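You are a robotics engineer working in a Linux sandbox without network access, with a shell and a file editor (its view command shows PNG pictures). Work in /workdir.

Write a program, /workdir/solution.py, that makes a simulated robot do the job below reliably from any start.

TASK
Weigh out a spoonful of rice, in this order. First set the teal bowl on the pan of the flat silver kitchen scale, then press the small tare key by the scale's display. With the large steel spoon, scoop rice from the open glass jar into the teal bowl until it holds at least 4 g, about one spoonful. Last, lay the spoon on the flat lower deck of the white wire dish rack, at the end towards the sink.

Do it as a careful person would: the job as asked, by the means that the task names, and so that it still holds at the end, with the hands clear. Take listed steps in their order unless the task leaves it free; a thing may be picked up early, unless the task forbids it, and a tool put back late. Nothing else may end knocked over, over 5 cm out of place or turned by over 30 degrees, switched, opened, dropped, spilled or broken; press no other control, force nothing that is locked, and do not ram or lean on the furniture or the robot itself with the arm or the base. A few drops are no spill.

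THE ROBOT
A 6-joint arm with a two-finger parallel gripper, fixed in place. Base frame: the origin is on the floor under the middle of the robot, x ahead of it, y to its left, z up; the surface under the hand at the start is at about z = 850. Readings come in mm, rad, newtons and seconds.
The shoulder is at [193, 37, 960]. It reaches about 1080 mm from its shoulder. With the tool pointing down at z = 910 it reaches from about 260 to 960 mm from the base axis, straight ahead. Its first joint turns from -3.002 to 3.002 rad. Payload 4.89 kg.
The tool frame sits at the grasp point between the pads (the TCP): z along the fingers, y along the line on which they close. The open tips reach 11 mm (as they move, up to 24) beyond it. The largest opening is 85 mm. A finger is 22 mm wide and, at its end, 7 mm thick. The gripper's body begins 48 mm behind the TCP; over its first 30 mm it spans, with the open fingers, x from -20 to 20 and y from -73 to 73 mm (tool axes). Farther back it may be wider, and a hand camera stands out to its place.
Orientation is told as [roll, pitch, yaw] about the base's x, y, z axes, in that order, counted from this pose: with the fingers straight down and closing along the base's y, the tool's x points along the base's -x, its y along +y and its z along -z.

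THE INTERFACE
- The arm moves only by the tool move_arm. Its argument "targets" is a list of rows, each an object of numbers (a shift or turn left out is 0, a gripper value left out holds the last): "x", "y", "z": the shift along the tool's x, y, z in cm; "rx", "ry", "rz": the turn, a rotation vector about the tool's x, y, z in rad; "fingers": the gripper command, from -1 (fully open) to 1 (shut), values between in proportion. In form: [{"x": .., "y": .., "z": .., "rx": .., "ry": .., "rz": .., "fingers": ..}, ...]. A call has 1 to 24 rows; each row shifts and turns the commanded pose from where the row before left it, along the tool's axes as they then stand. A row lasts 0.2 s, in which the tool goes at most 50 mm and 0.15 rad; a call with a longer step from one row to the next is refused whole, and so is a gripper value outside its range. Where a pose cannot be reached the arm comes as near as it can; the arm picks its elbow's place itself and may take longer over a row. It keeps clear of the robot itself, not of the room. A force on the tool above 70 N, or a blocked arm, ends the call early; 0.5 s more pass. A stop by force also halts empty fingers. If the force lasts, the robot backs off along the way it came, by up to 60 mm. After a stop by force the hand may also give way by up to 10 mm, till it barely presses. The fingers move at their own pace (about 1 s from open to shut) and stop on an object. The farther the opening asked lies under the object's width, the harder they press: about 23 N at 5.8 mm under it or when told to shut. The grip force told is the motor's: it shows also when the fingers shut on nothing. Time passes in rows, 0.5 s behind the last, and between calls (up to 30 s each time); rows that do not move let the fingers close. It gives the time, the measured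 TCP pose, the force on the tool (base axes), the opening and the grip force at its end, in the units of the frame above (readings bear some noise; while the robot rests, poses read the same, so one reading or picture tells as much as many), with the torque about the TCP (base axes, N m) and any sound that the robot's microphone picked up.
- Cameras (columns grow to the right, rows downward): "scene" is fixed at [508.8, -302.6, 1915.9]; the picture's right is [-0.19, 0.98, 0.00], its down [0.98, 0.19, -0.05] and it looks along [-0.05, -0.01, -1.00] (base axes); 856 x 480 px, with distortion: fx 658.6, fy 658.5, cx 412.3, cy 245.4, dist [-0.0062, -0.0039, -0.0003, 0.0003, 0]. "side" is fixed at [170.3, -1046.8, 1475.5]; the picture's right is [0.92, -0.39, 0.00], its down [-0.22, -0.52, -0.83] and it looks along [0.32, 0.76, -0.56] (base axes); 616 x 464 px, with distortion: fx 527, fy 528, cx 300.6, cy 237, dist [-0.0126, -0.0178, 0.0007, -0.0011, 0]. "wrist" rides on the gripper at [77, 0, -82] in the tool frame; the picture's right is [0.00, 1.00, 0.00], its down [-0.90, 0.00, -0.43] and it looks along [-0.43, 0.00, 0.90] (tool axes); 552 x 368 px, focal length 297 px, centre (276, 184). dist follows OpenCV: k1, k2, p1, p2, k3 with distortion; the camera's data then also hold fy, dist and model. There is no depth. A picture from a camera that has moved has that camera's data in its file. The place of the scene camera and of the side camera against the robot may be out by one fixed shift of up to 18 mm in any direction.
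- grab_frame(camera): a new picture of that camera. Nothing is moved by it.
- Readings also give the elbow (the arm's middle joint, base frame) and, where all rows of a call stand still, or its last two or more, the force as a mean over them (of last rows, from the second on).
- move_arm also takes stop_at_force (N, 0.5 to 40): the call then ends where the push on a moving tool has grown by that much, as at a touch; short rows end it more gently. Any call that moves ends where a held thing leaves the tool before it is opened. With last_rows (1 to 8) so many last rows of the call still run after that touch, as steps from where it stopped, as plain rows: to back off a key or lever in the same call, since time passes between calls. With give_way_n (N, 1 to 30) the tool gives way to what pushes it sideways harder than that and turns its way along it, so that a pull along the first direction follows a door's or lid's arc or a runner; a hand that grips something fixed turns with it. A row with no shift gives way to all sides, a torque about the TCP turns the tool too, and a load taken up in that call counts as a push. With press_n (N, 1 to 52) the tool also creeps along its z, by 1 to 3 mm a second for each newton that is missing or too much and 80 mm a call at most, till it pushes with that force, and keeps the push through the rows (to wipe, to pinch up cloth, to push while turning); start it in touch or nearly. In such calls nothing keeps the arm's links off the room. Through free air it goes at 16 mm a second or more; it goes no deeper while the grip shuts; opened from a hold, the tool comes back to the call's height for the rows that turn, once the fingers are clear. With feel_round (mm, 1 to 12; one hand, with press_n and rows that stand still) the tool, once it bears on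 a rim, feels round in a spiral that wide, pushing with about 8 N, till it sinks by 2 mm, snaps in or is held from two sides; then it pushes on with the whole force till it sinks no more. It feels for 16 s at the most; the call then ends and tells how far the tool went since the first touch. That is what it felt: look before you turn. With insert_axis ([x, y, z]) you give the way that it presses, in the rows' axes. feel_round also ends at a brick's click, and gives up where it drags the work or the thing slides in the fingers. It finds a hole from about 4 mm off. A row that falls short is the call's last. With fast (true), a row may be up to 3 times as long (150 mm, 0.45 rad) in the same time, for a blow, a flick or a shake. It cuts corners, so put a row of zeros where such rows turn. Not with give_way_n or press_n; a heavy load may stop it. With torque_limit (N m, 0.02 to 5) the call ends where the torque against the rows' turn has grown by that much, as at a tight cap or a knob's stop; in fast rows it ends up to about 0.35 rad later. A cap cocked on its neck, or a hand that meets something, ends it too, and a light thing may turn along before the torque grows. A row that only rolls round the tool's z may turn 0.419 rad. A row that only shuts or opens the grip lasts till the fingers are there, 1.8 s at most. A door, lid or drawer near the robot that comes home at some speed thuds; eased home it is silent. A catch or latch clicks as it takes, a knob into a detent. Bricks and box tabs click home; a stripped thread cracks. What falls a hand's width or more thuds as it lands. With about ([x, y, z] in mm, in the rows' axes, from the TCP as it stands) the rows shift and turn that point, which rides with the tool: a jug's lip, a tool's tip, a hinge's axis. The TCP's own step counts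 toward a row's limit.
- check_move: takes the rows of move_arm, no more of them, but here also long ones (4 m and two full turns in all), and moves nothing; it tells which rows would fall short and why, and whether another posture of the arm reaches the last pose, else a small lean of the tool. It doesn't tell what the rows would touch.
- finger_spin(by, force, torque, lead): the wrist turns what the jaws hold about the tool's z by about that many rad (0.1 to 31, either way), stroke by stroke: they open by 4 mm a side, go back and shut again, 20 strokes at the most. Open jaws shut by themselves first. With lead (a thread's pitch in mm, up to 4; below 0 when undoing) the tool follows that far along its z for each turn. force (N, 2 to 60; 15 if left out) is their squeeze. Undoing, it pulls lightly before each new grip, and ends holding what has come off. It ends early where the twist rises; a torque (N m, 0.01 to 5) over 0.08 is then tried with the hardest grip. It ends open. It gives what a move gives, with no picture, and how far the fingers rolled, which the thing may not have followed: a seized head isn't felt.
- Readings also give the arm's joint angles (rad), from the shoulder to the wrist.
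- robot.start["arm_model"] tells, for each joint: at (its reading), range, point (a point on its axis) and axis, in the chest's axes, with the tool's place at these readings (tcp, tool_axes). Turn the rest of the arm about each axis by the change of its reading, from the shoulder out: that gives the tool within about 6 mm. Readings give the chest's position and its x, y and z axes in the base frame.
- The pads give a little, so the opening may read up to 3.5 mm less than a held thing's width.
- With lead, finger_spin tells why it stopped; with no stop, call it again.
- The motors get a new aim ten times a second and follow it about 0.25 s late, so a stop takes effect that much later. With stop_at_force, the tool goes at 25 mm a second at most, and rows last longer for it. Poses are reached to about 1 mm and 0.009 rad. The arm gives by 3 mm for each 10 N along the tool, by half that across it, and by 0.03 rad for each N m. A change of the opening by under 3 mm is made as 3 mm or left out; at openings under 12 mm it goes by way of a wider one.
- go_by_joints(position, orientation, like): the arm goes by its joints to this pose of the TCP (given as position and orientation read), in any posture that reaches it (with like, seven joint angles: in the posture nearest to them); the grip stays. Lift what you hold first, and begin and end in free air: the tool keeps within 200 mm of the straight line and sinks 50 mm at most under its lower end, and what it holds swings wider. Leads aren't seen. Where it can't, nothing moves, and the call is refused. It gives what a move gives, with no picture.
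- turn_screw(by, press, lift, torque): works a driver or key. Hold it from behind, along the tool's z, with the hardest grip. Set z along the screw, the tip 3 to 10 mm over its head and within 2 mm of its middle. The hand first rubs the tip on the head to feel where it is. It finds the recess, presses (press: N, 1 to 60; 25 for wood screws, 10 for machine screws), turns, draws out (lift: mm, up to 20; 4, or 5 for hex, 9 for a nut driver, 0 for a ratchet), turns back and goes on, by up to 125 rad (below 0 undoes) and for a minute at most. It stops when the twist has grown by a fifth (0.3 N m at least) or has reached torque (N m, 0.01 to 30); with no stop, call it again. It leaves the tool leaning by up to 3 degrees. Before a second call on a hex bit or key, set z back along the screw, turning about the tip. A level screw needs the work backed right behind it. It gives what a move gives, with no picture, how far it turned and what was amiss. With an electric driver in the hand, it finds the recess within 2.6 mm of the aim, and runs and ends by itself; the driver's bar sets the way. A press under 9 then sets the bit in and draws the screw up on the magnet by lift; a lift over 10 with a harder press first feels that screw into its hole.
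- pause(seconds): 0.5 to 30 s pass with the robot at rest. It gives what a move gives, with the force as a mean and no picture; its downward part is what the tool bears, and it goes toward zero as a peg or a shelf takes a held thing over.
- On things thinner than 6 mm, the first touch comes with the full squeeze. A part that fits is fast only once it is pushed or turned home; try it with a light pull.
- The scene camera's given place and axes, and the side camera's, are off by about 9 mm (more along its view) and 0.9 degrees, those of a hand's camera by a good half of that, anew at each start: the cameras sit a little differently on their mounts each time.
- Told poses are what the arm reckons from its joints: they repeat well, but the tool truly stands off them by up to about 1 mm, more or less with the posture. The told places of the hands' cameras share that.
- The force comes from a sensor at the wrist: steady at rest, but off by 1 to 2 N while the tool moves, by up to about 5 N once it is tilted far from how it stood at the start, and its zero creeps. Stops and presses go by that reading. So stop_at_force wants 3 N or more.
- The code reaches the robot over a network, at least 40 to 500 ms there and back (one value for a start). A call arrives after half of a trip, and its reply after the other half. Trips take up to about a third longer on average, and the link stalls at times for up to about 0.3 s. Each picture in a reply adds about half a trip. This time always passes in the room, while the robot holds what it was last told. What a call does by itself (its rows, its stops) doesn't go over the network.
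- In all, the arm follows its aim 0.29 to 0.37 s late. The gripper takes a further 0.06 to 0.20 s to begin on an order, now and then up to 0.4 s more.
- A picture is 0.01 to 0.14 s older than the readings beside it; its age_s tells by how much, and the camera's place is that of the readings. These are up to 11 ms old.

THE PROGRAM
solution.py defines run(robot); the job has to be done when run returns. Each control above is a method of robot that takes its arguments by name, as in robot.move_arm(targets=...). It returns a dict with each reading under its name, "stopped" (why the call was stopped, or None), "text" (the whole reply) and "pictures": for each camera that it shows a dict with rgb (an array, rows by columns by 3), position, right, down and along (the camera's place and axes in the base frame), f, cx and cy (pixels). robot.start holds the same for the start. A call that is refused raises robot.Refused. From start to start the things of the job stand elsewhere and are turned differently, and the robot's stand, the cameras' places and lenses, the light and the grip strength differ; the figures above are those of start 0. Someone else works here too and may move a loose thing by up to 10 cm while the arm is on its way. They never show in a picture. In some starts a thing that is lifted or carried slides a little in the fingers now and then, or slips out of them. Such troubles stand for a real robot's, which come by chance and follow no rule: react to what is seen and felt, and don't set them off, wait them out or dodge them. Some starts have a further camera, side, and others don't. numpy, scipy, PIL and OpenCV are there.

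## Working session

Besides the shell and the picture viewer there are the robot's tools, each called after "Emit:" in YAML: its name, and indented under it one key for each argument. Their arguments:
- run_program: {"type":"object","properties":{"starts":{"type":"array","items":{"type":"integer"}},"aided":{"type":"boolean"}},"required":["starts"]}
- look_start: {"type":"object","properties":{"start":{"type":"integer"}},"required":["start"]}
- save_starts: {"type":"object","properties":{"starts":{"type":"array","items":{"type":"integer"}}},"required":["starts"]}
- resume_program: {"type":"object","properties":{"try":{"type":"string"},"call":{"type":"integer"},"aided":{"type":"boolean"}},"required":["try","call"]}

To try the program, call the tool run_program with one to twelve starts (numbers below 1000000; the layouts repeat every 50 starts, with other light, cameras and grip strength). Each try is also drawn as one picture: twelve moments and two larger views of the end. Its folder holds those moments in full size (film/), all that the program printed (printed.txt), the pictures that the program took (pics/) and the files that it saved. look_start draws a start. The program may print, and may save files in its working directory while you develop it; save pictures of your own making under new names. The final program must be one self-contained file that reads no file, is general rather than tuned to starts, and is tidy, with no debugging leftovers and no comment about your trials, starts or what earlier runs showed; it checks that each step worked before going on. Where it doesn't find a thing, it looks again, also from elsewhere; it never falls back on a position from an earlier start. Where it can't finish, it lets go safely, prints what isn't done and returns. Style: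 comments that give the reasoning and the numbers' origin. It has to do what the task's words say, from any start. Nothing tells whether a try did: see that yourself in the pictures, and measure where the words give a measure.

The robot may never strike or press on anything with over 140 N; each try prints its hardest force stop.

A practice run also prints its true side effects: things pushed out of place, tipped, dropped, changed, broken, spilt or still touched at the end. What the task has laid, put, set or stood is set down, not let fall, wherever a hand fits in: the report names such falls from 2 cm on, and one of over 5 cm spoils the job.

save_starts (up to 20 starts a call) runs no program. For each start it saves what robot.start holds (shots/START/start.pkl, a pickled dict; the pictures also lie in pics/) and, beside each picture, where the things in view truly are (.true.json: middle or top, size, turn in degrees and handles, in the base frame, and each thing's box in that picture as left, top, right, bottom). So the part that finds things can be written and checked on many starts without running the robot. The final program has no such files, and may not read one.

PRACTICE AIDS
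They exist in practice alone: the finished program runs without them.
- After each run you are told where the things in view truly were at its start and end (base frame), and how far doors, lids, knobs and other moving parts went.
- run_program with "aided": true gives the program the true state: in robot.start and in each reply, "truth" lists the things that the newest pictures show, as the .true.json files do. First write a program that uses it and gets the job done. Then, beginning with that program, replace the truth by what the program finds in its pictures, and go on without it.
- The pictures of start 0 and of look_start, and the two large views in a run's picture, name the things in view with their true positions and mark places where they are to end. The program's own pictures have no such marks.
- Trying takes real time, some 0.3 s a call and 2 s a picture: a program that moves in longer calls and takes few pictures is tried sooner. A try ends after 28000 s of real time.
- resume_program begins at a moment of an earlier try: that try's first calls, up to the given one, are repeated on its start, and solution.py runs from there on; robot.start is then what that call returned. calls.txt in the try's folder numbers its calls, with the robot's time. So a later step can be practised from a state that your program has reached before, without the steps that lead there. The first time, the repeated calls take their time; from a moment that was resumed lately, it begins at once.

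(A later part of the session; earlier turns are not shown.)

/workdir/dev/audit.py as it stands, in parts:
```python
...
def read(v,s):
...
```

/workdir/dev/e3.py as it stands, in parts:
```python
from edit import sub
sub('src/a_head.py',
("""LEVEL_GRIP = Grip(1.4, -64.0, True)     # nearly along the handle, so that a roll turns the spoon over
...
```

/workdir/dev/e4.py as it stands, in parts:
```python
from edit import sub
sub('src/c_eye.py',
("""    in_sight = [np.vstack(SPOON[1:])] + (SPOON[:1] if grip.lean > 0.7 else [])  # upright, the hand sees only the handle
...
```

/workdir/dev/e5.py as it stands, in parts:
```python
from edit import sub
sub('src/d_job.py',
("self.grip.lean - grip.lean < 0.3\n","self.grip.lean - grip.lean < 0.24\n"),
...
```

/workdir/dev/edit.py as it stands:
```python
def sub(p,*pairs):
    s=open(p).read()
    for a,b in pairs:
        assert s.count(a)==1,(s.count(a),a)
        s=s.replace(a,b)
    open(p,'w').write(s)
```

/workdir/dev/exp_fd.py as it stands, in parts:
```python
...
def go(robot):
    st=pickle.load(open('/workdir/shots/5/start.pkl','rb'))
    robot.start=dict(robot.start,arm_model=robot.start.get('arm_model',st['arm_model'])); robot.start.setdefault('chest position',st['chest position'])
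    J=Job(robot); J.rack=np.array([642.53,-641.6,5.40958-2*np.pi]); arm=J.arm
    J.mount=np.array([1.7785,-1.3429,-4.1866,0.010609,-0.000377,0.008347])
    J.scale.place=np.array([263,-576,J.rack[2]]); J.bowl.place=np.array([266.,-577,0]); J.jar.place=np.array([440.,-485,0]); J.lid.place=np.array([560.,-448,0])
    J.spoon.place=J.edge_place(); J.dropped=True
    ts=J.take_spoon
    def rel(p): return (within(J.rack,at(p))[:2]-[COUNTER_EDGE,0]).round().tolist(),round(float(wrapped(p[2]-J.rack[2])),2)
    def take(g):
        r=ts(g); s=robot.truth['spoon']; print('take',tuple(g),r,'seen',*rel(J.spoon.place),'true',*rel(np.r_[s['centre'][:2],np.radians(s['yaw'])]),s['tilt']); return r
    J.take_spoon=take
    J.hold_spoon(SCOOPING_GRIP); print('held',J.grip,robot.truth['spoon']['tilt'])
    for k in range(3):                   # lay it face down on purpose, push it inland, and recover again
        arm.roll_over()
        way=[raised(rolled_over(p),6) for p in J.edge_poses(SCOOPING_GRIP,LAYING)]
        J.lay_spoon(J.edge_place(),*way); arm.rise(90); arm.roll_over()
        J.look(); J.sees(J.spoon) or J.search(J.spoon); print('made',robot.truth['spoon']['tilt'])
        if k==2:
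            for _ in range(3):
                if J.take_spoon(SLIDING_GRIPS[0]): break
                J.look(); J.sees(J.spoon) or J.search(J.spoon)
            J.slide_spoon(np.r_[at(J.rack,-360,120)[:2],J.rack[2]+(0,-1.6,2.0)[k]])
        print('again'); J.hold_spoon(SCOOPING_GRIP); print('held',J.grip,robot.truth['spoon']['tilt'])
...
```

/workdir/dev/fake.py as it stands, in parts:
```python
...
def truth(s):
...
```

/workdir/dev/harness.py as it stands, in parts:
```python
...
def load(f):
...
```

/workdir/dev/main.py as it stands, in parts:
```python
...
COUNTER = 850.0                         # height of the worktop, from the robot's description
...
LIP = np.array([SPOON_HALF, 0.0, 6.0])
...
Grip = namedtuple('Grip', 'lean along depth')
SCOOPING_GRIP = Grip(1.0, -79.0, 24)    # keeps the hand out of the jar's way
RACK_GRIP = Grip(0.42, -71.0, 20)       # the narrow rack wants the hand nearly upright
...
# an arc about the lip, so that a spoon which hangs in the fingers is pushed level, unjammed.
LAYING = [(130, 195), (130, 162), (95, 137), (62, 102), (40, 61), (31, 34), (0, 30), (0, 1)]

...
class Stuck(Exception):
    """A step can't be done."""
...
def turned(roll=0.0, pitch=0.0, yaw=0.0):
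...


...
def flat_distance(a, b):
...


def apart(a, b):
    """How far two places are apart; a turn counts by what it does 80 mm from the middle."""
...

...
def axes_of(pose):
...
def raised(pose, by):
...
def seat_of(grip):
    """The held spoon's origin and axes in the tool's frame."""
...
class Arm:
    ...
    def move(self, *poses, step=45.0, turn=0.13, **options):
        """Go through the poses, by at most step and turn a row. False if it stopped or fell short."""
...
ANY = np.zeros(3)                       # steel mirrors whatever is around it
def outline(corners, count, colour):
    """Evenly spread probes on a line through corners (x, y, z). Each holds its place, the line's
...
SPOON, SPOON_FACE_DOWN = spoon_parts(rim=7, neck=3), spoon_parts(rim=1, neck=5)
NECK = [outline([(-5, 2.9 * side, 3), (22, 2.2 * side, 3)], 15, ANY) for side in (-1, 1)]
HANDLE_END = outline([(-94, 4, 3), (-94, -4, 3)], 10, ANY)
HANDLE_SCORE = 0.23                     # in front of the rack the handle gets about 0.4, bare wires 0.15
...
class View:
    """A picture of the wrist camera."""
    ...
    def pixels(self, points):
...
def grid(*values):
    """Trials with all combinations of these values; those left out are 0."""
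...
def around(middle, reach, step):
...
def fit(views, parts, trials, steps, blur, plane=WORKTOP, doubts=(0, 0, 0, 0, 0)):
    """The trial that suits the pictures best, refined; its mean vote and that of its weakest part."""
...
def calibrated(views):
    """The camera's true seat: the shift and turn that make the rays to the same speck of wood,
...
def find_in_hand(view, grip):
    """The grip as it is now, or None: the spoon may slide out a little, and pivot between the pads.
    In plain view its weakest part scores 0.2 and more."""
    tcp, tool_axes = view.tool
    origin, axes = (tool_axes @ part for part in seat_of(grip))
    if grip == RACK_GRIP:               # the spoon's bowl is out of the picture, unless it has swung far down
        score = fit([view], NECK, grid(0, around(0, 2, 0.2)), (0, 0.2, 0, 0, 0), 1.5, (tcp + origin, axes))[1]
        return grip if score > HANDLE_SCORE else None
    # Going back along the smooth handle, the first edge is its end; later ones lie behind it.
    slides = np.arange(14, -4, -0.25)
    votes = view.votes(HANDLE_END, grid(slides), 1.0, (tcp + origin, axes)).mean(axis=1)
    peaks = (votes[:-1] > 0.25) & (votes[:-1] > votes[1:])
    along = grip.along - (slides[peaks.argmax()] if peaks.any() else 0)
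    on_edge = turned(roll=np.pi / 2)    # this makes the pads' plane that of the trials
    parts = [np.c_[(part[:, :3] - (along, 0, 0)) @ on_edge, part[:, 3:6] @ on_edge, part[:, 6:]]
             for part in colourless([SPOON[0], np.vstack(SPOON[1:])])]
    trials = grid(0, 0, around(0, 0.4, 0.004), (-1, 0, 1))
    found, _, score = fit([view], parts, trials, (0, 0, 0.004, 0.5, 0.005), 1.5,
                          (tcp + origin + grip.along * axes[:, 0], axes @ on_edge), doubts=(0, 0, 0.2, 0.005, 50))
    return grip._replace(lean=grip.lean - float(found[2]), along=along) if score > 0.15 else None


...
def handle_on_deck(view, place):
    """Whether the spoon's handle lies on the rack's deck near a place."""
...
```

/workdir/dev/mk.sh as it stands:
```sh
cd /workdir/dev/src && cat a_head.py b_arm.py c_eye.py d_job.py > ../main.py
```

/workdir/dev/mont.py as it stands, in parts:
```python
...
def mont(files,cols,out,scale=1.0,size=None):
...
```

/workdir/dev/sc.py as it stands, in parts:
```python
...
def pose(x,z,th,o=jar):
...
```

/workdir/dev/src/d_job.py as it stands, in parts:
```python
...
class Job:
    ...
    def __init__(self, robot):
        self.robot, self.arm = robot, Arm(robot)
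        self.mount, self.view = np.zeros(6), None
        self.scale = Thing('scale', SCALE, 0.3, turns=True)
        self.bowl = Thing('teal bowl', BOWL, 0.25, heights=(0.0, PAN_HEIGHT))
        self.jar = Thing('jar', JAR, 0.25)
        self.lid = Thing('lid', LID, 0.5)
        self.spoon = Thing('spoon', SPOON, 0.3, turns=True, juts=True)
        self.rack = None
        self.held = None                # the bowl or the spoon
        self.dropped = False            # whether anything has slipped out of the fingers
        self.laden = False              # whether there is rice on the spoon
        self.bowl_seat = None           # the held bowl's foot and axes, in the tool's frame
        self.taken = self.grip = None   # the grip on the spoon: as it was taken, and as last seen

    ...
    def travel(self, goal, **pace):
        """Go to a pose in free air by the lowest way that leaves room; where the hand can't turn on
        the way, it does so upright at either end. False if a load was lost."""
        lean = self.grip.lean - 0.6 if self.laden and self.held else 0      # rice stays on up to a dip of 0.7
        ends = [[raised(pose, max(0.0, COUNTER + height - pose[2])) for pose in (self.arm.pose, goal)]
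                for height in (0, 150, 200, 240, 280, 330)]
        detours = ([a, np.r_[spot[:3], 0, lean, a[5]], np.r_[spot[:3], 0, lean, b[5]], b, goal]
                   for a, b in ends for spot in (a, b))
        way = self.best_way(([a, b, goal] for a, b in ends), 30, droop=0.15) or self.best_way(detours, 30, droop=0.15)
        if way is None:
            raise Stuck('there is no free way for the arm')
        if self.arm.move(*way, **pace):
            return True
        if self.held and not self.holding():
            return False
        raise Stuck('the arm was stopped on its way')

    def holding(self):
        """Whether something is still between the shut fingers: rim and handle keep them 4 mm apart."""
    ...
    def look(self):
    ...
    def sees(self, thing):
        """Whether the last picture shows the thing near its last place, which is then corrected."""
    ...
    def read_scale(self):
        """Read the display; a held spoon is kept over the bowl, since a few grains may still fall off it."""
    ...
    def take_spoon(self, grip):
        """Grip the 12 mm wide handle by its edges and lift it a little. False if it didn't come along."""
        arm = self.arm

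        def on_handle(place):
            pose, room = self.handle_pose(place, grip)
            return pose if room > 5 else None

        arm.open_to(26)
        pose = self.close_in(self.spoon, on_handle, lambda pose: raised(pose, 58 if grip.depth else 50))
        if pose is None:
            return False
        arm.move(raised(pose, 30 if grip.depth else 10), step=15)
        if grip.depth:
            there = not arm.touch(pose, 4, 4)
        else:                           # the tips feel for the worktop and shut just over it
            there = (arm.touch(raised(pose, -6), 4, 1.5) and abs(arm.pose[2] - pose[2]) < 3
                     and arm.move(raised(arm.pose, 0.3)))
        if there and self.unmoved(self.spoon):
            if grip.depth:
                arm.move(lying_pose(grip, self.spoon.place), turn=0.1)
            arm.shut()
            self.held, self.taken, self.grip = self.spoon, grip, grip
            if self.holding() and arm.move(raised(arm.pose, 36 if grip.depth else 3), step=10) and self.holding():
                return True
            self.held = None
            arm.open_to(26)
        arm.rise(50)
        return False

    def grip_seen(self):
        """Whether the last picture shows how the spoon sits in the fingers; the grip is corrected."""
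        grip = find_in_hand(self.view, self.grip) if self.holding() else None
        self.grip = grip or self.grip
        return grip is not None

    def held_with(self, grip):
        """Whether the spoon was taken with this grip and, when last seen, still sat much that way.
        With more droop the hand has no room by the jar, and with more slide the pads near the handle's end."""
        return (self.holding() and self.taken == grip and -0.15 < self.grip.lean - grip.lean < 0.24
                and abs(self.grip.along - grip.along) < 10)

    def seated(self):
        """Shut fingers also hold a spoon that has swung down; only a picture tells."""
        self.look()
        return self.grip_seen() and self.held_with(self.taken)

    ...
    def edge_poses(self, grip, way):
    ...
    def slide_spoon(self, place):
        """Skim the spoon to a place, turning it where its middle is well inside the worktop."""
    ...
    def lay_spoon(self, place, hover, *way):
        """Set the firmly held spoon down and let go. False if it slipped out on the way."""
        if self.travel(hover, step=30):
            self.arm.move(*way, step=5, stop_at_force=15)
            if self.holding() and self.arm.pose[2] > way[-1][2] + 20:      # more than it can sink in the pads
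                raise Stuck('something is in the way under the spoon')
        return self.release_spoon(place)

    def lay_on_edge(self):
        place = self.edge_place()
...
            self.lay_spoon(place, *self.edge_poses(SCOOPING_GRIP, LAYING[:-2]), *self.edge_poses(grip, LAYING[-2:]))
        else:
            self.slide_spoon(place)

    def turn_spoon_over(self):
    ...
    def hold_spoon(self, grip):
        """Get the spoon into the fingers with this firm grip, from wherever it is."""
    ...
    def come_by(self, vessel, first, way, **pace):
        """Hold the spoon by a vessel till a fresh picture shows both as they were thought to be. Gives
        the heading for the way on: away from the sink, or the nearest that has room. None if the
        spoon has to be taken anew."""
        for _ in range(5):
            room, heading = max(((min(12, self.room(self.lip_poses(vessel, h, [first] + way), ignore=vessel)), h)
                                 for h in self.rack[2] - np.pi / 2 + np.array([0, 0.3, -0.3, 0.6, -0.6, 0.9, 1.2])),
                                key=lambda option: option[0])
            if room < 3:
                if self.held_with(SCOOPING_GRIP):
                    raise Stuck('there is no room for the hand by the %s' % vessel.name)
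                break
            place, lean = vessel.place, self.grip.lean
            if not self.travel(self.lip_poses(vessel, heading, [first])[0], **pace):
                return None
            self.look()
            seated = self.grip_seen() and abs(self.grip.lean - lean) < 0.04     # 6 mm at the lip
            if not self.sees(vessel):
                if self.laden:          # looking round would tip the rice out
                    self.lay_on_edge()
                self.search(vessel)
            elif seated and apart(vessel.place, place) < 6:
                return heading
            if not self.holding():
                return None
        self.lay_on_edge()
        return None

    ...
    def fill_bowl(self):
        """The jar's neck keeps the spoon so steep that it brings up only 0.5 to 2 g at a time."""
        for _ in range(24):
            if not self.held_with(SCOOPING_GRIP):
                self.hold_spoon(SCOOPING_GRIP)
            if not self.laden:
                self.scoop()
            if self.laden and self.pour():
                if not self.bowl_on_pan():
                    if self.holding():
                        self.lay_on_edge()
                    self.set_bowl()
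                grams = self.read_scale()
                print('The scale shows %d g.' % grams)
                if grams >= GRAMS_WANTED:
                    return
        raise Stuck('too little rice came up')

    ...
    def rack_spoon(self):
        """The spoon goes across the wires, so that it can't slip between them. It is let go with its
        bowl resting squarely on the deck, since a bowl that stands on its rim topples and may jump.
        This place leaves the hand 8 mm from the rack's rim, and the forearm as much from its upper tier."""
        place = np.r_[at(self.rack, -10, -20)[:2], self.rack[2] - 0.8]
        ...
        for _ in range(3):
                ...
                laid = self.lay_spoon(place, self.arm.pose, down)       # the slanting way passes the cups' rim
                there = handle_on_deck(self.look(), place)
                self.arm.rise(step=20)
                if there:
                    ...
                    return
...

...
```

View /workdir/runs/083_start205/film.png

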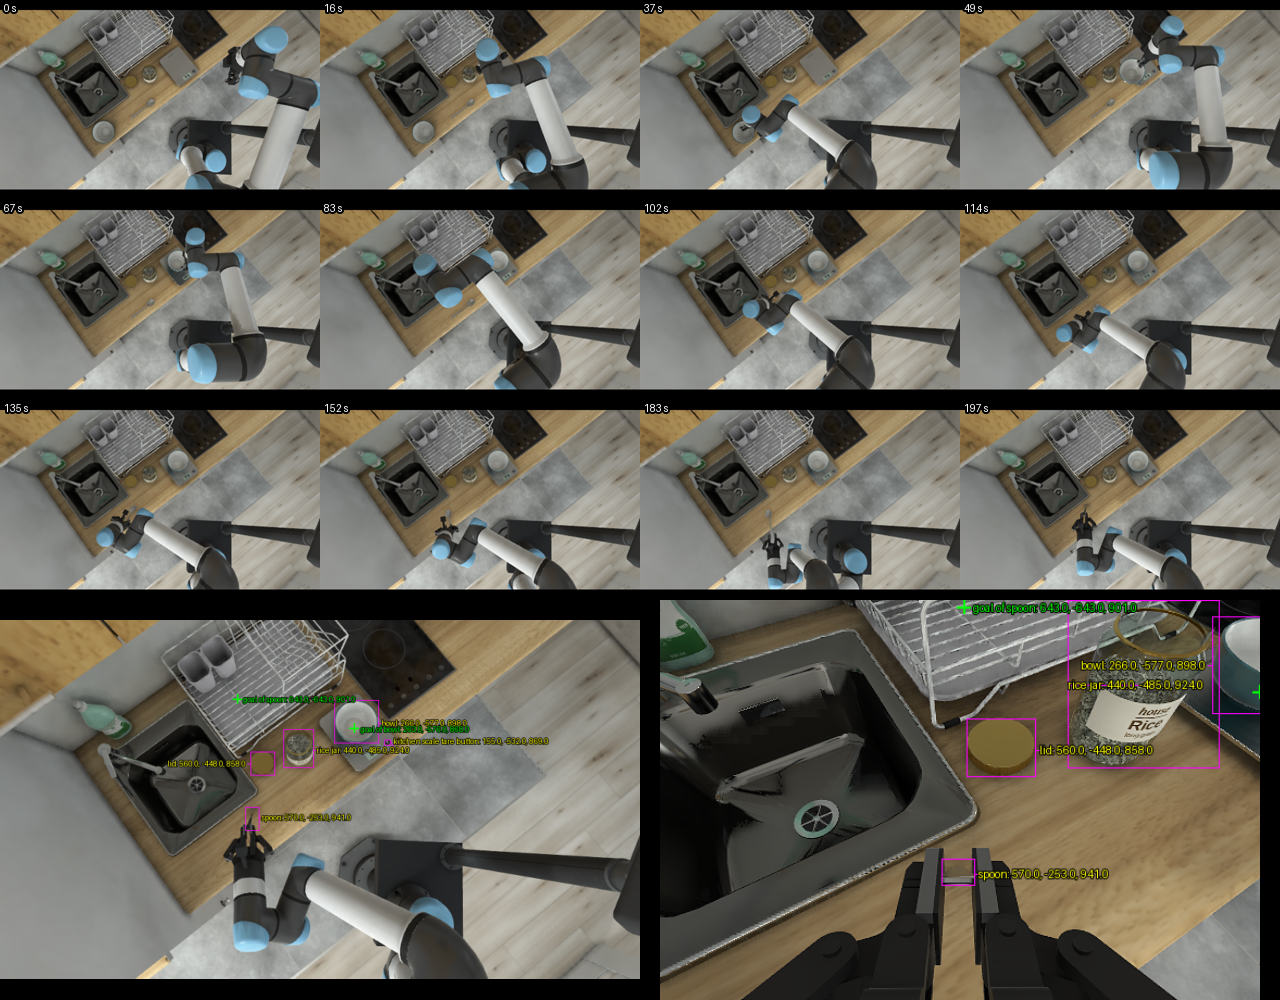

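```bash
cd /workdir/dev; cat > t_hand.py <<'E'
import harness,numpy as np,glob,sys,main as M
from main import *
real=M.fit; last={}
def spy(*a,**k): r=real(*a,**k); last['r']=r; return r
M.fit=spy; out={}
for f in sorted(glob.glob(f'../runs/{sys.argv[1]}/log.pkl')):
    L=harness.load(f); vs=[View(e['cam'],85,np.zeros(6)) for e in L if e['tag']=='survey/look_at/look'][:6]; m=calibrated(vs)
    for e in L:
        if 'position' in e: pose=np.r_[e['position'],e['orientation']]; op=e['opening']
        if e['tag'].endswith('take_spoon/shut/open_to'): g=RACK_GRIP if 'rack' in e['tag'] else SCOOPING_GRIP
        k=[k for k in ('scoop/come_by/look','pour/come_by/look','fill_bowl/read_scale/look_at/look','bowl/hold_spoon/seated/look','rack_spoon/hold_spoon/seated/look','rack_spoon/seated/look') if e['tag'].endswith(k)]
        if k and op>5:
            s=e['truth']['spoon']; r=find_in_hand(View(e['cam'],op,m),g); g=r or g
            R=turned(0,np.radians(s['tilt']),np.radians(s['yaw'])); true=s['centre']+R@[94.5,0,3]
            o,A=seat_of(g); err=R.T@(pose[:3]+axes_of(pose)@(o+A@LIP)-true)
            out.setdefault(k[0],[]).append((last['r'][1 if 'rack' in k[0] else 2],*err))
for k,v in out.items():
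    v=np.array(v); print(k,len(v),'lowest',np.sort(v[:,0])[:4].round(2),'err mean',v[:,1:].mean(0).round(1),'max',np.abs(v[:,1:]).max(0).round(1))
E
python3 t_hand.py '082_*'
```

```text
bowl/hold_spoon/seated/look 12 lowest [0.25 0.3  0.4  0.4 ] err mean [-0.5 -0.3  0.4] max [3.3 1.3 2.2]
scoop/come_by/look 47 lowest [0.27 0.3  0.31 0.32] err mean [-2.7 -0.1  2. ] max [8.8 1.  5.7]
pour/come_by/look 46 lowest [0.28 0.3  0.32 0.32] err mean [-3.  -0.1  2.6] max [9.1 1.7 7.2]
fill_bowl/read_scale/look_at/look 34 lowest [0.19 0.2  0.22 0.22] err mean [-4.5  0.1  3.7] max [10.6  1.3  9.8]
rack_spoon/hold_spoon/seated/look 8 lowest [0.45 0.46 0.5  0.5 ] err mean [-0.8  0.  13.2] max [ 4.2  0.9 38.4]
rack_spoon/seated/look 8 lowest [0.24 0.26 0.29 0.32] err mean [-2.1  0.1 21.5] max [ 5.1  1.7 47. ]
```

```bash
cd /workdir/dev; cat > t_hand0.py <<'E'
import harness,numpy as np,glob,sys,pickle
from main import *
D=[]
for f in sorted(glob.glob(f'../runs/{sys.argv[1]}/log.pkl')):
    L=harness.load(f); vs=[View(e['cam'],85,np.zeros(6)) for e in L if e['tag']=='survey/look_at/look'][:6]; m=calibrated(vs); new=False
    for e in L:
        if 'position' in e: pose=np.r_[e['position'],e['orientation']]; op=e['opening']
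        if e['tag'].endswith('take_spoon/shut/open_to'): new=True
        k=[k for k in ('scoop/come_by/look','pour/come_by/look','fill_bowl/read_scale/look_at/look','bowl/hold_spoon/seated/look','rack_spoon/hold_spoon/seated/look','rack_spoon/seated/look') if e['tag'].endswith(k)]
        if k and op>5: D.append(dict(run=f[8:20],n=e['n'],k=k[0],new=new,cam=e['cam'],op=op,m=m,pose=pose,s=e['truth']['spoon'])); new=False
pickle.dump(D,open('hand.pkl','wb'))
E
python3 t_hand0.py '082_*'; cat > t_hand1.py <<'E'
import pickle,cv2
from main import *
from mont import mont
ims=[]
for d in pickle.load(open('hand.pkl','rb')):
    if 'rack' in d['k']: continue
    if d['new']: g=SCOOPING_GRIP
    v=View(d['cam'],d['op'],d['m']); g=find_in_hand(v,g) or g; s=d['s']; pose=d['pose']
    R=turned(0,np.radians(s['tilt']),np.radians(s['yaw'])); o,A=seat_of(g); T=axes_of(pose)
    err=R.T@(pose[:3]+T@(o+A@LIP)-s['centre']-R@[94.5,0,3])
    if err[0]<-5 and len(ims)<24 and d['n']%2:
        im=cv2.resize(v.rgb[280:360,236:316,::-1],None,fx=3,fy=3,interpolation=cv2.INTER_CUBIC)
        for p,c in ((pose[:3]+T@(o+A@[-94,9,3]),(0,0,255)),(s['centre']+R@[-94,-9,0],(0,255,0))): cv2.circle(im,tuple(((v.pixels(p)-(236,280))*3+1).astype(int).tolist()),2,c,-1)
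        cv2.putText(im,'%s %d %.0f %.2f'%(d['run'][9:],d['n'],g.along,g.lean),(2,14),0,.5,(0,255,255),1); ims.append(im)
mont(ims,6,'m1.png',1)
E
python3 t_hand1.py
```

```text
(no output)
```

View /workdir/dev/m1.png

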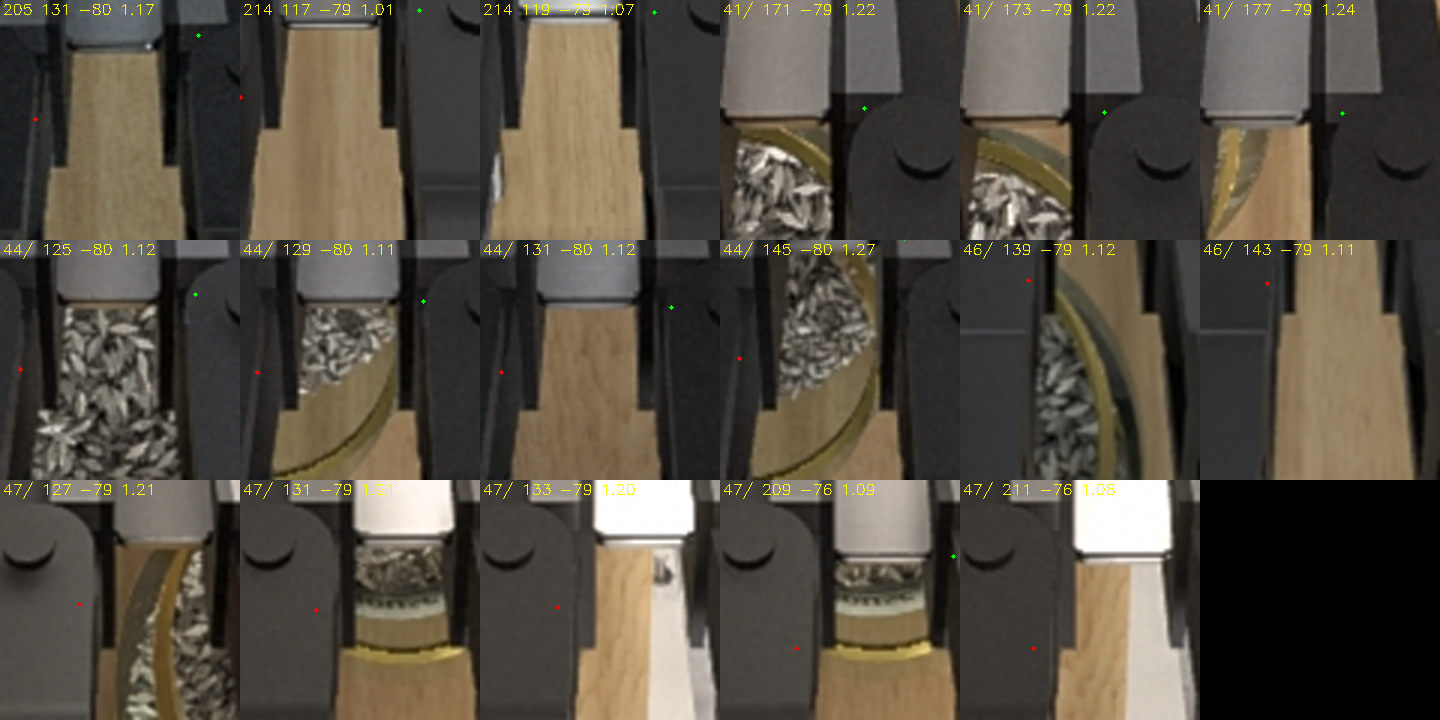

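```bash
cd /workdir/dev; python3 - <<'E'
from edit import sub
sub('src/c_eye.py',("HANDLE_END = outline([(-94, 4, 3), (-94, -4, 3)], 10, ANY)","HANDLE_END = outline([(-94, 2.5, 3), (-94, -2.5, 3)], 10, ANY)      # the part that shows between the pads"))
E
sh mk.sh; cat > t_hand.py <<'E'
import pickle,cv2,main as M
from main import *
from mont import mont
real=M.fit; last={}
def spy(*a,**k): r=real(*a,**k); last['r']=r; return r
M.fit=spy; out={}; ims=[]
for d in pickle.load(open('hand.pkl','rb')):
    rack='rack' in d['k']
    if d['new']: g=RACK_GRIP if rack else SCOOPING_GRIP
    v=View(d['cam'],d['op'],d['m']); g=find_in_hand(v,g) or g; s=d['s']; pose=d['pose']
    R=turned(0,np.radians(s['tilt']),np.radians(s['yaw'])); o,A=seat_of(g); T=axes_of(pose)
    err=R.T@(pose[:3]+T@(o+A@LIP)-s['centre']-R@[94.5,0,3]); out.setdefault(d['k'],[]).append((last['r'][1 if rack else 2],*err))
    if d['k']=='rack_spoon/seated/look':
        im=cv2.resize(v.rgb[:130,216:336,::-1],None,fx=2.5,fy=2.5,interpolation=cv2.INTER_CUBIC)
        for p in np.vstack(NECK)[::7,:3]: cv2.circle(im,tuple(((v.pixels(pose[:3]+T@(o+A@p))-(216,0))*2.5+1).astype(int).tolist()),1,(0,0,255),-1)
        cv2.putText(im,'%s %.2f tilt %d'%(d['run'][9:],last['r'][1],s['tilt']),(2,314),0,.6,(0,0,255),2); ims.append(im)
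for k,v in out.items():
    v=np.array(v); print(k,len(v),'lowest',np.sort(v[:,0])[:4].round(2),'err mean',v[:,1:].mean(0).round(1),'max',np.abs(v[:,1:]).max(0).round(1))
mont(ims,4,'m1.png',1)
E
python3 t_hand.py
```

```text
bowl/hold_spoon/seated/look 12 lowest [0.28 0.3  0.4  0.42] err mean [ 0.  -0.3  0.2] max [2.  1.3 2.2]
scoop/come_by/look 47 lowest [0.37 0.38 0.38 0.38] err mean [ 0.6 -0.1  0.3] max [3.6 1.  3.1]
pour/come_by/look 46 lowest [0.31 0.31 0.32 0.34] err mean [ 0.9 -0.1  0.4] max [4.5 1.7 3.1]
fill_bowl/read_scale/look_at/look 34 lowest [0.3  0.32 0.32 0.33] err mean [1.1 0.1 0.5] max [4.9 1.4 2.8]
rack_spoon/hold_spoon/seated/look 8 lowest [0.45 0.46 0.5  0.5 ] err mean [-0.8  0.  13.2] max [ 4.2  0.9 38.4]
rack_spoon/seated/look 8 lowest [0.24 0.26 0.29 0.32] err mean [-2.1  0.1 21.5] max [ 5.1  1.7 47. ]
```

View /workdir/dev/m1.png

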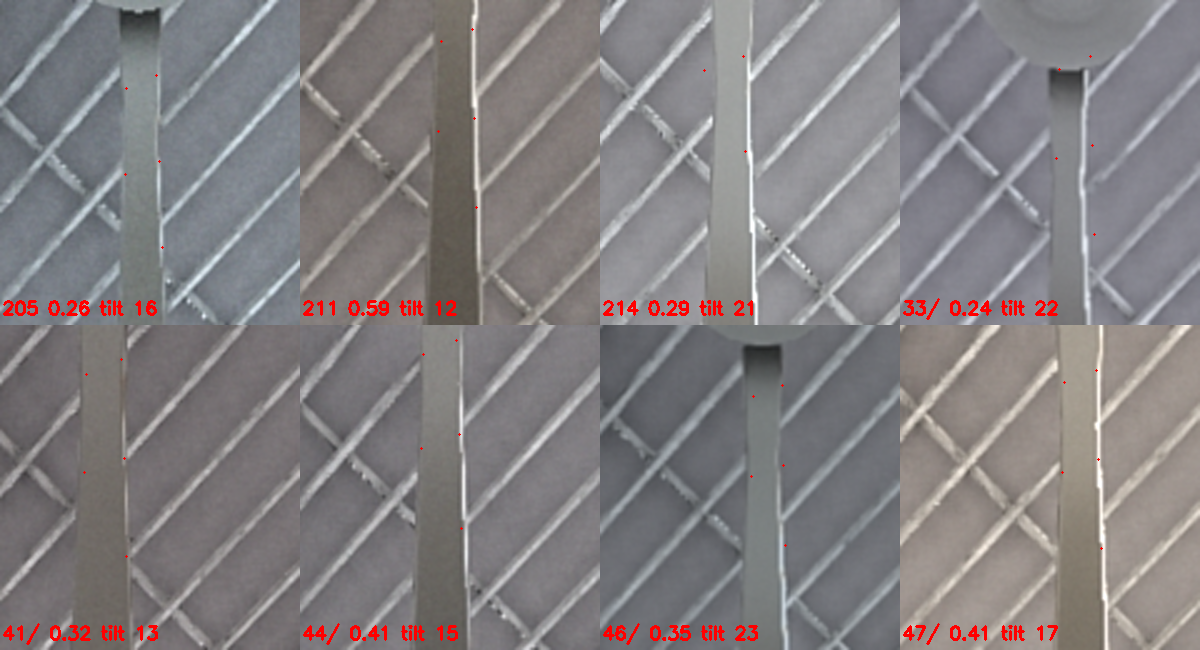

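```bash
cd /workdir/dev; cat > t_neck.py <<'E'
import pickle,cv2
from main import *
D=[d for d in pickle.load(open('hand.pkl','rb')) if d['k']=='rack_spoon/seated/look']
def neck(a,b,w): return [outline([(a,(w-(a-22)*0.026)*s,3),(b,(w-(b-22)*0.026)*s,3)],24,ANY) for s in(-1,1)]
for name,N,free in (('now',NECK,0),('free',NECK,1),('low',neck(-15,14,2.2),0),('lowfree',neck(-15,14,2.2),1),('longfree',neck(-20,22,2.2),1),('wide',neck(-15,14,2.6),0),('widefree',neck(-15,14,2.6),1)):
    P=[];Q=[]
    for d in D:
        v=View(d['cam'],d['op'],d['m']); tcp,T=v.tool; o,A=(T@p for p in seat_of(RACK_GRIP))
        for y in (0,-14,14,-20,20,-26,26):
            tr=grid(0,around(y,2,.2),0,around(0,20,5)) if free else grid(0,around(y,2,.2))
            (Q if y else P).append(fit([v],N,tr,(0,.2,.005*free,3*free,0),1.5,(tcp+o,A))[1])
    print(name,np.sort(P).round(2),np.sort(Q)[-4:].round(2),np.mean(Q).round(2))
E
python3 t_neck.py
```

```text
now [0.24 0.26 0.29 0.32 0.35 0.41 0.41 0.59] [0.09 0.1  0.1  0.1 ] 0.06
free [0.32 0.34 0.37 0.41 0.46 0.46 0.48 0.61] [0.15 0.15 0.16 0.17] 0.09
low [0.26 0.31 0.33 0.35 0.38 0.44 0.51 0.63] [0.07 0.07 0.07 0.08] 0.04
lowfree [0.32 0.36 0.43 0.44 0.46 0.5  0.52 0.63] [0.1  0.11 0.11 0.12] 0.07
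longfree [0.31 0.33 0.39 0.43 0.44 0.5  0.5  0.62] [0.11 0.12 0.12 0.13] 0.08
wide [0.21 0.24 0.27 0.3  0.35 0.37 0.37 0.59] [0.06 0.06 0.07 0.08] 0.04
widefree [0.33 0.36 0.4  0.41 0.45 0.52 0.52 0.64] [0.1  0.1  0.1  0.11] 0.07
```

```bash
cd /workdir/dev; python3 - <<'E'
from edit import sub
sub('src/c_eye.py',
("NECK = [outline([(-5, 2.9 * side, 3), (22, 2.2 * side, 3)], 15, ANY)","NECK = [outline([(-15, 3.4 * side, 3), (14, 2.6 * side, 3)], 24, ANY)"),
("""        score = fit([view], NECK, grid(0, around(0, 2, 0.2)), (0, 0.2, 0, 0, 0), 1.5, (tcp + origin, axes))[1]
""","""        trials = grid(0, around(0, 2, 0.2), 0, around(0, 20, 5))
        score = fit([view], NECK, trials, (0, 0.2, 0.005, 3, 0), 1.5, (tcp + origin, axes))[1]
"""),
("In plain view its weakest part scores 0.2 and more.","In plain view its weakest part scores 0.25 and more."))
sub('src/a_head.py',("LAYING = [(130, 195), (130, 162),","LAYING = [(140, 215), (130, 162),"))
sub('src/d_job.py',
("""        self.bowl_seat = None  ""","""        self.hangs = False              # whether the spoon has swung far down in the fingers
        self.bowl_seat = None  """),
("""        ends = [[raised(pose, max(0.0, COUNTER + height - pose[2])) for pose in (self.arm.pose, goal)]
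                for height in (0, 150, 200, 240, 280, 330)]
""","""        heights = [0, 150, 200, 240, 280, 330, 370]
        if self.held and self.hangs and flat_distance(self.arm.pose, goal) > 100:
            heights.reverse()           # it may hang 210 below the hand, and has to pass over the jar
        ends = [[raised(pose, max(0.0, COUNTER + height - pose[2])) for pose in (self.arm.pose, goal)]
                for height in heights]
"""),
("self.held, self.taken, self.grip = self.spoon, grip, grip","self.held, self.taken, self.grip, self.hangs = self.spoon, grip, grip, False"),
("""    def grip_seen(self):
        \"\"\"Whether the last picture shows how the spoon sits in the fingers; the grip is corrected.\"\"\"
        grip = find_in_hand(self.view, self.grip) if self.holding() else None
        self.grip = grip or self.grip
        return grip is not None
""","""    def check_grip(self):
        \"\"\"Correct the grip by the last picture. A held spoon that doesn't show there has swung down.\"\"\"
        if self.holding():
            grip = find_in_hand(self.view, self.grip)
            self.grip, self.hangs = grip or self.grip, grip is None or grip.lean > self.taken.lean + 0.45
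"""),
("""        return (self.holding() and self.taken == grip and -0.15 < self.grip.lean - grip.lean < 0.24
                and abs(self.grip.along - grip.along) < 10)""","""        return (self.holding() and self.taken == grip and not self.hangs
                and -0.15 < self.grip.lean - grip.lean < 0.24 and abs(self.grip.along - grip.along) < 10)"""),
("""        return self.grip_seen() and self.held_with(self.taken)""","""        self.check_grip()
        return self.held_with(self.taken)"""),
("""        \"\"\"Set the firmly held spoon down and let go. False if it slipped out on the way.\"\"\"
        if self.travel(hover, step=30):
            self.arm.move(*way, step=5, stop_at_force=15)
            if self.holding() and self.arm.pose[2] > way[-1][2] + 20:      # more than it can sink in the pads
                raise Stuck('something is in the way under the spoon')
""","""        \"\"\"Set the firmly held spoon down and let go. False if it slipped out or met something on the way.\"\"\"
        arm = self.arm
        if self.travel(hover, step=30):
            # The worktop pushes a drooping spoon back up with about 5 N, and one that stands on its lip with 20.
            if arm.move(*way[:-1], step=5, stop_at_force=40):
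                arm.move(way[-1], step=5, stop_at_force=15)
            if self.holding() and arm.pose[2] > way[-1][2] + 20:        # more than it can sink between the pads
                arm.move(hover, step=15)
                return False
"""),
("""        if self.grip.depth:              # the worktop itself pushes a drooping spoon back up, with about 4 N
            grip = Grip(min(self.grip.lean, self.taken.lean), min(self.grip.along, self.taken.along), self.grip.depth)
            self.lay_spoon(place, *self.edge_poses(SCOOPING_GRIP, LAYING[:-2]), *self.edge_poses(grip, LAYING[-2:]))
        else:
            self.slide_spoon(place)
""","""        if not self.grip.depth:
            self.slide_spoon(place)
            return
        grip = Grip(*map(min, self.grip, self.taken))
        for first in (0 if self.hangs else 3, 0, 0):        # only a hanging spoon needs the whole arc
            arc = self.edge_poses(SCOOPING_GRIP, LAYING[first:-2])
            self.lay_spoon(place, *arc, *self.edge_poses(grip, LAYING[-2:]))
            if not self.holding():
                return
        raise Stuck('something is in the way under the spoon')
"""),
("""            seated = self.grip_seen() and abs(self.grip.lean - lean) < 0.04     # 6 mm at the lip
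            if not self.sees(vessel):
""","""            self.check_grip()
            if self.hangs:
                break
            if not self.sees(vessel):
"""),
("""            elif seated and apart(vessel.place, place) < 6:
                return heading
""","""            elif self.held and apart(vessel.place, place) < 6 and abs(self.grip.lean - lean) < 0.04:
                return heading
"""),
("""                grams = self.read_scale()
""","""                grams = self.read_scale()
                self.check_grip()
"""),
("""                there = handle_on_deck(self.look(), place)
""","""                there = not self.held and handle_on_deck(self.look(), place)
"""))
E
sh mk.sh; awk 'length>120' main.py; grep -n "grip_seen" main.py; sed -n '/def come_by/,/def scoop/p' main.py
```

```text
    def come_by(self, vessel, first, way, **pace):
        """Hold the spoon by a vessel till a fresh picture shows both as they were thought to be. Gives
        the heading for the way on: away from the sink, or the nearest that has room. None if the
        spoon has to be taken anew."""
        for _ in range(5):
            room, heading = max(((min(12, self.room(self.lip_poses(vessel, h, [first] + way), ignore=vessel)), h)
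                                 for h in self.rack[2] - np.pi / 2 + np.array([0, 0.3, -0.3, 0.6, -0.6, 0.9, 1.2])),
                                key=lambda option: option[0])
            if room < 3:
                if self.held_with(SCOOPING_GRIP):
                    raise Stuck('there is no room for the hand by the %s' % vessel.name)
                break
            place, lean = vessel.place, self.grip.lean
            if not self.travel(self.lip_poses(vessel, heading, [first])[0], **pace):
                return None
            self.look()
            self.check_grip()
            if self.hangs:
                break
            if not self.sees(vessel):
                if self.laden:          # looking round would tip the rice out
                    self.lay_on_edge()
                self.search(vessel)
            elif self.held and apart(vessel.place, place) < 6 and abs(self.grip.lean - lean) < 0.04:
                return heading
            if not self.holding():
                return None
        self.lay_on_edge()
        return None

    def scoop(self):
```

```bash
cd /workdir/dev; python3 - <<'E'
from edit import sub
sub('src/d_job.py',("        grip = Grip(*map(min, self.grip, self.taken))\n","        grip = Grip(*map(min, self.grip, self.taken))       # as it was taken, unless it has been pushed up or in\n"))
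s=open('exp_fd.py').read()
s=s.replace("    J.hold_spoon(SCOOPING_GRIP); print('held',J.grip,robot.truth['spoon']['tilt'])\n    for","    J.held,J.taken,J.grip=J.spoon,SCOOPING_GRIP,SCOOPING_GRIP; print('seated',J.seated(),J.hangs,robot.truth['spoon']['tilt'])\n    J.hold_spoon(SCOOPING_GRIP); print('held',J.grip,robot.truth['spoon']['tilt'])\n    for")
open('exp_hang.py','w').write(s)
E
sh mk.sh; tail -5 ../runs/083_start205/calls.txt; cp exp_hang.py ../solution.py
```

```text
116 189.8 s move_arm
117 192.2 s move_arm
118 192.4 s grab_frame
119 194.7 s move_arm
120 197.0 s move_arm
```

```bash
cd /workdir; head -c 600 solution.py; echo; tail -60 solution.py; wc -l dev/main.py dev/src/*
```

```text
import sys,pickle; sys.path.insert(0,'/workdir/dev')
import harness
from main import *
STATES=[(6,-1.57),(33,3.1),(-8,0.7),(0,-1.2)]
def go(robot):
    st=pickle.load(open('/workdir/shots/5/start.pkl','rb'))
    robot.start=dict(robot.start,arm_model=robot.start.get('arm_model',st['arm_model'])); robot.start.setdefault('chest position',st['chest position'])
    J=Job(robot); J.rack=np.array([642.53,-641.6,5.40958-2*np.pi]); arm=J.arm
    J.mount=np.array([1.7785,-1.3429,-4.1866,0.010609,-0.000377,0.008347])
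    J.scale.place=np.array([263,-576,J.rack[2]]); J.bowl.place=np.array([266.,-577,0]);
import sys,pickle; sys.path.insert(0,'/workdir/dev')
import harness
from main import *
STATES=[(6,-1.57),(33,3.1),(-8,0.7),(0,-1.2)]
def go(robot):
    st=pickle.load(open('/workdir/shots/5/start.pkl','rb'))
    robot.start=dict(robot.start,arm_model=robot.start.get('arm_model',st['arm_model'])); robot.start.setdefault('chest position',st['chest position'])
    J=Job(robot); J.rack=np.array([642.53,-641.6,5.40958-2*np.pi]); arm=J.arm
    J.mount=np.array([1.7785,-1.3429,-4.1866,0.010609,-0.000377,0.008347])
    J.scale.place=np.array([263,-576,J.rack[2]]); J.bowl.place=np.array([266.,-577,0]); J.jar.place=np.array([440.,-485,0]); J.lid.place=np.array([560.,-448,0])
    J.spoon.place=J.edge_place(); J.dropped=True
    ts=J.take_spoon
    def rel(p): return (within(J.rack,at(p))[:2]-[COUNTER_EDGE,0]).round().tolist(),round(float(wrapped(p[2]-J.rack[2])),2)
    def take(g):
        r=ts(g); s=robot.truth['spoon']; print('take',tuple(g),r,'seen',*rel(J.spoon.place),'true',*rel(np.r_[s['centre'][:2],np.radians(s['yaw'])]),s['tilt']); return r
    J.take_spoon=take
    J.held,J.taken,J.grip=J.spoon,SCOOPING_GRIP,SCOOPING_GRIP; print('seated',J.seated(),J.hangs,robot.truth['spoon']['tilt'])
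    J.hold_spoon(SCOOPING_GRIP); print('held',J.grip,robot.truth['spoon']['tilt'])
    for k in range(3):                   # lay it face down on purpose, push it inland, and recover again
        arm.roll_over()
        way=[raised(rolled_over(p),6) for p in J.edge_poses(SCOOPING_GRIP,LAYING)]
        J.lay_spoon(J.edge_place(),*way); arm.rise(90); arm.roll_over()
        J.look(); J.sees(J.spoon) or J.search(J.spoon); print('made',robot.truth['spoon']['tilt'])
        if k==2:
            for _ in range(3):
                if J.take_spoon(SLIDING_GRIPS[0]): break
                J.look(); J.sees(J.spoon) or J.search(J.spoon)
            J.slide_spoon(np.r_[at(J.rack,-360,120)[:2],J.rack[2]+(0,-1.6,2.0)[k]])
        print('again'); J.hold_spoon(SCOOPING_GRIP); print('held',J.grip,robot.truth['spoon']['tilt'])
def run(robot): harness.go(robot,go)
  1245 dev/main.py
   171 dev/src/a_head.py
    97 dev/src/b_arm.py
   354 dev/src/c_eye.py
    22 dev/src/c_stub.py
   623 dev/src/d_job.py
  2512 total
```

Emit:
resume_program:
  try: "083_start205"
  call: 117
  aided: true

```text
start 205: the program ran to its end; ended at 580 s after 186 calls; force stops 0; side effects: rice jar is still touched; picture: runs/084_start205/film.png
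truly, at the start (base frame, mm): bowl middle [704.0, -119.0, 880.0], turned -123.0 degrees; kitchen scale pan top [263.0, -576.0, 868.0], turned -140.0 degrees; kitchen scale tare button middle [155.0, -532.0, 869.0], slid to -0.0 (shut 0.0, open 2.0); spoon middle [477.0, -270.0, 853.0], turned -140.0 degrees; rice jar middle [440.0, -485.0, 924.0], turned -162.0 degrees; dish rack top [643.0, -643.0, 901.0], turned -140.0 degrees; kitchen scale middle [252.0, -562.0, 859.0], turned -140.0 degrees; hob power key middle [142.0, -662.0, 856.0], slid to -0.0 (shut 0.0, open 2.0); back ring key middle [100.0, -697.0, 856.0], slid to -0.0 (shut 0.0, open 2.0)
truly, at the end (base frame, mm): bowl middle [261.0, -580.0, 898.0], turned -128.0 degrees; kitchen scale pan top [257.0, -580.0, 868.0], turned -141.0 degrees; kitchen scale tare button middle [149.0, -534.0, 869.0], slid to -0.0 (shut 0.0, open 2.0); spoon middle [547.0, -149.0, 852.0], turned -82.0 degrees; rice jar middle [350.0, -493.0, 926.0], turned -156.0 degrees; dish rack top [643.0, -643.0, 901.0], turned -140.0 degrees; lid middle [560.0, -448.0, 858.0], turned 130.0 degrees; kitchen scale middle [246.0, -566.0, 859.0], turned -141.0 degrees; drip tray middle [585.0, -731.0, 869.0], turned -140.0 degrees; dish rack middle [585.0, -731.0, 988.0], turned -140.0 degrees; right sink cupboard door middle [342.0, -385.0, 460.0], turned to 0.0 degrees (shut 0.0, open 100.0)
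truly, parts that move: kitchen scale tare button slides from 0 (shut) to 2 (open) mm: -0 at the start, -0 to -0 on the way, -0 at the end; hob power key slides from 0 (shut) to 2 (open) mm: -0 at the start, -0 to -0 on the way, -0 at the end; back ring key slides from 0 (shut) to 2 (open) mm: -0 at the start, -0 to -0 on the way, -0 at the end; left sink cupboard door turns from 0 (shut) to 88 (open) degrees: 0 at the start, 0 to 0 on the way, 0 at the end; right sink cupboard door turns from 0 (shut) to 100 (open) degrees: 0 at the start, 0 to 0 on the way, 0 at the end
seated True False 5
take (1.0, -79.0, 24) True seen [27.0, 235.0] -0.5 true [27.0, 235.0] -0.51 0
held Grip(lean=1.0041457806626206, along=np.float64(-78.5), depth=24) 0
made 178
again
take (1.0, -79.0, 24) True seen [11.0, 239.0] -0.54 true [12.0, 238.0] -0.54 178
take (1.0, -79.0, 24) True seen [11.0, 238.0] -0.5 true [12.0, 237.0] -0.49 0
held Grip(lean=1.0008404852918797, along=np.float64(-79.25), depth=24) 0
made 178
again
STOP 94 go/hold_spoon/turn_spoon_over/take/take_spoon/move stopped in row 4: the held thing left the tool; the commanded pose is now the measured one
take (1.0, -79.0, 24) False seen [11.0, 242.0] -0.55 true [11.0, 242.0] -0.56 178
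take (1.0, -79.0, 24) True seen [10.0, 242.0] -0.55 true [11.0, 242.0] -0.56 178
STOP 112 go/hold_spoon/turn_spoon_over/lift_spoon/<genexpr>/travel/move stopped in row 6: the held thing left the tool; the commanded pose is now the measured one
The spoon slipped out with the hand 159 mm high.
take (0.3, -15, 0) True seen [75.0, 194.0] -0.79 true [79.0, 190.0] -0.78 179
take (1.0, -79.0, 24) True seen [24.0, 237.0] -0.49 true [26.0, 237.0] -0.49 178
take (1.0, -79.0, 24) True seen [9.0, 241.0] -0.57 true [9.0, 241.0] -0.58 0
held Grip(lean=0.9922959045415732, along=np.float64(-78.25), depth=24) 1
made 178
take (0.3, -15, 0) False seen [8.0, 244.0] -0.55 true [11.0, 243.0] -0.56 178
take (0.3, -15, 0) False seen [8.0, 244.0] -0.55 true [11.0, 243.0] -0.56 178
take (0.3, -15, 0) False seen [8.0, 244.0] -0.55 true [11.0, 243.0] -0.56 178
STOP 186 go/slide_spoon/travel/move stopped in row 8: the arm was blocked (hand on something outside); the commanded pose is now the measured one
NOTE 186 go/slide_spoon/travel/move the wrist leant on something, up to 61 N 
^^^^^^^^^^^^^^^
  File "/workdir/dev/main.py", line 722, in travel
    raise Stuck('the arm was stopped on its way')
main.Stuck: the arm was stopped on its way

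calls 187 pics 43 t 580.0 real 923
```

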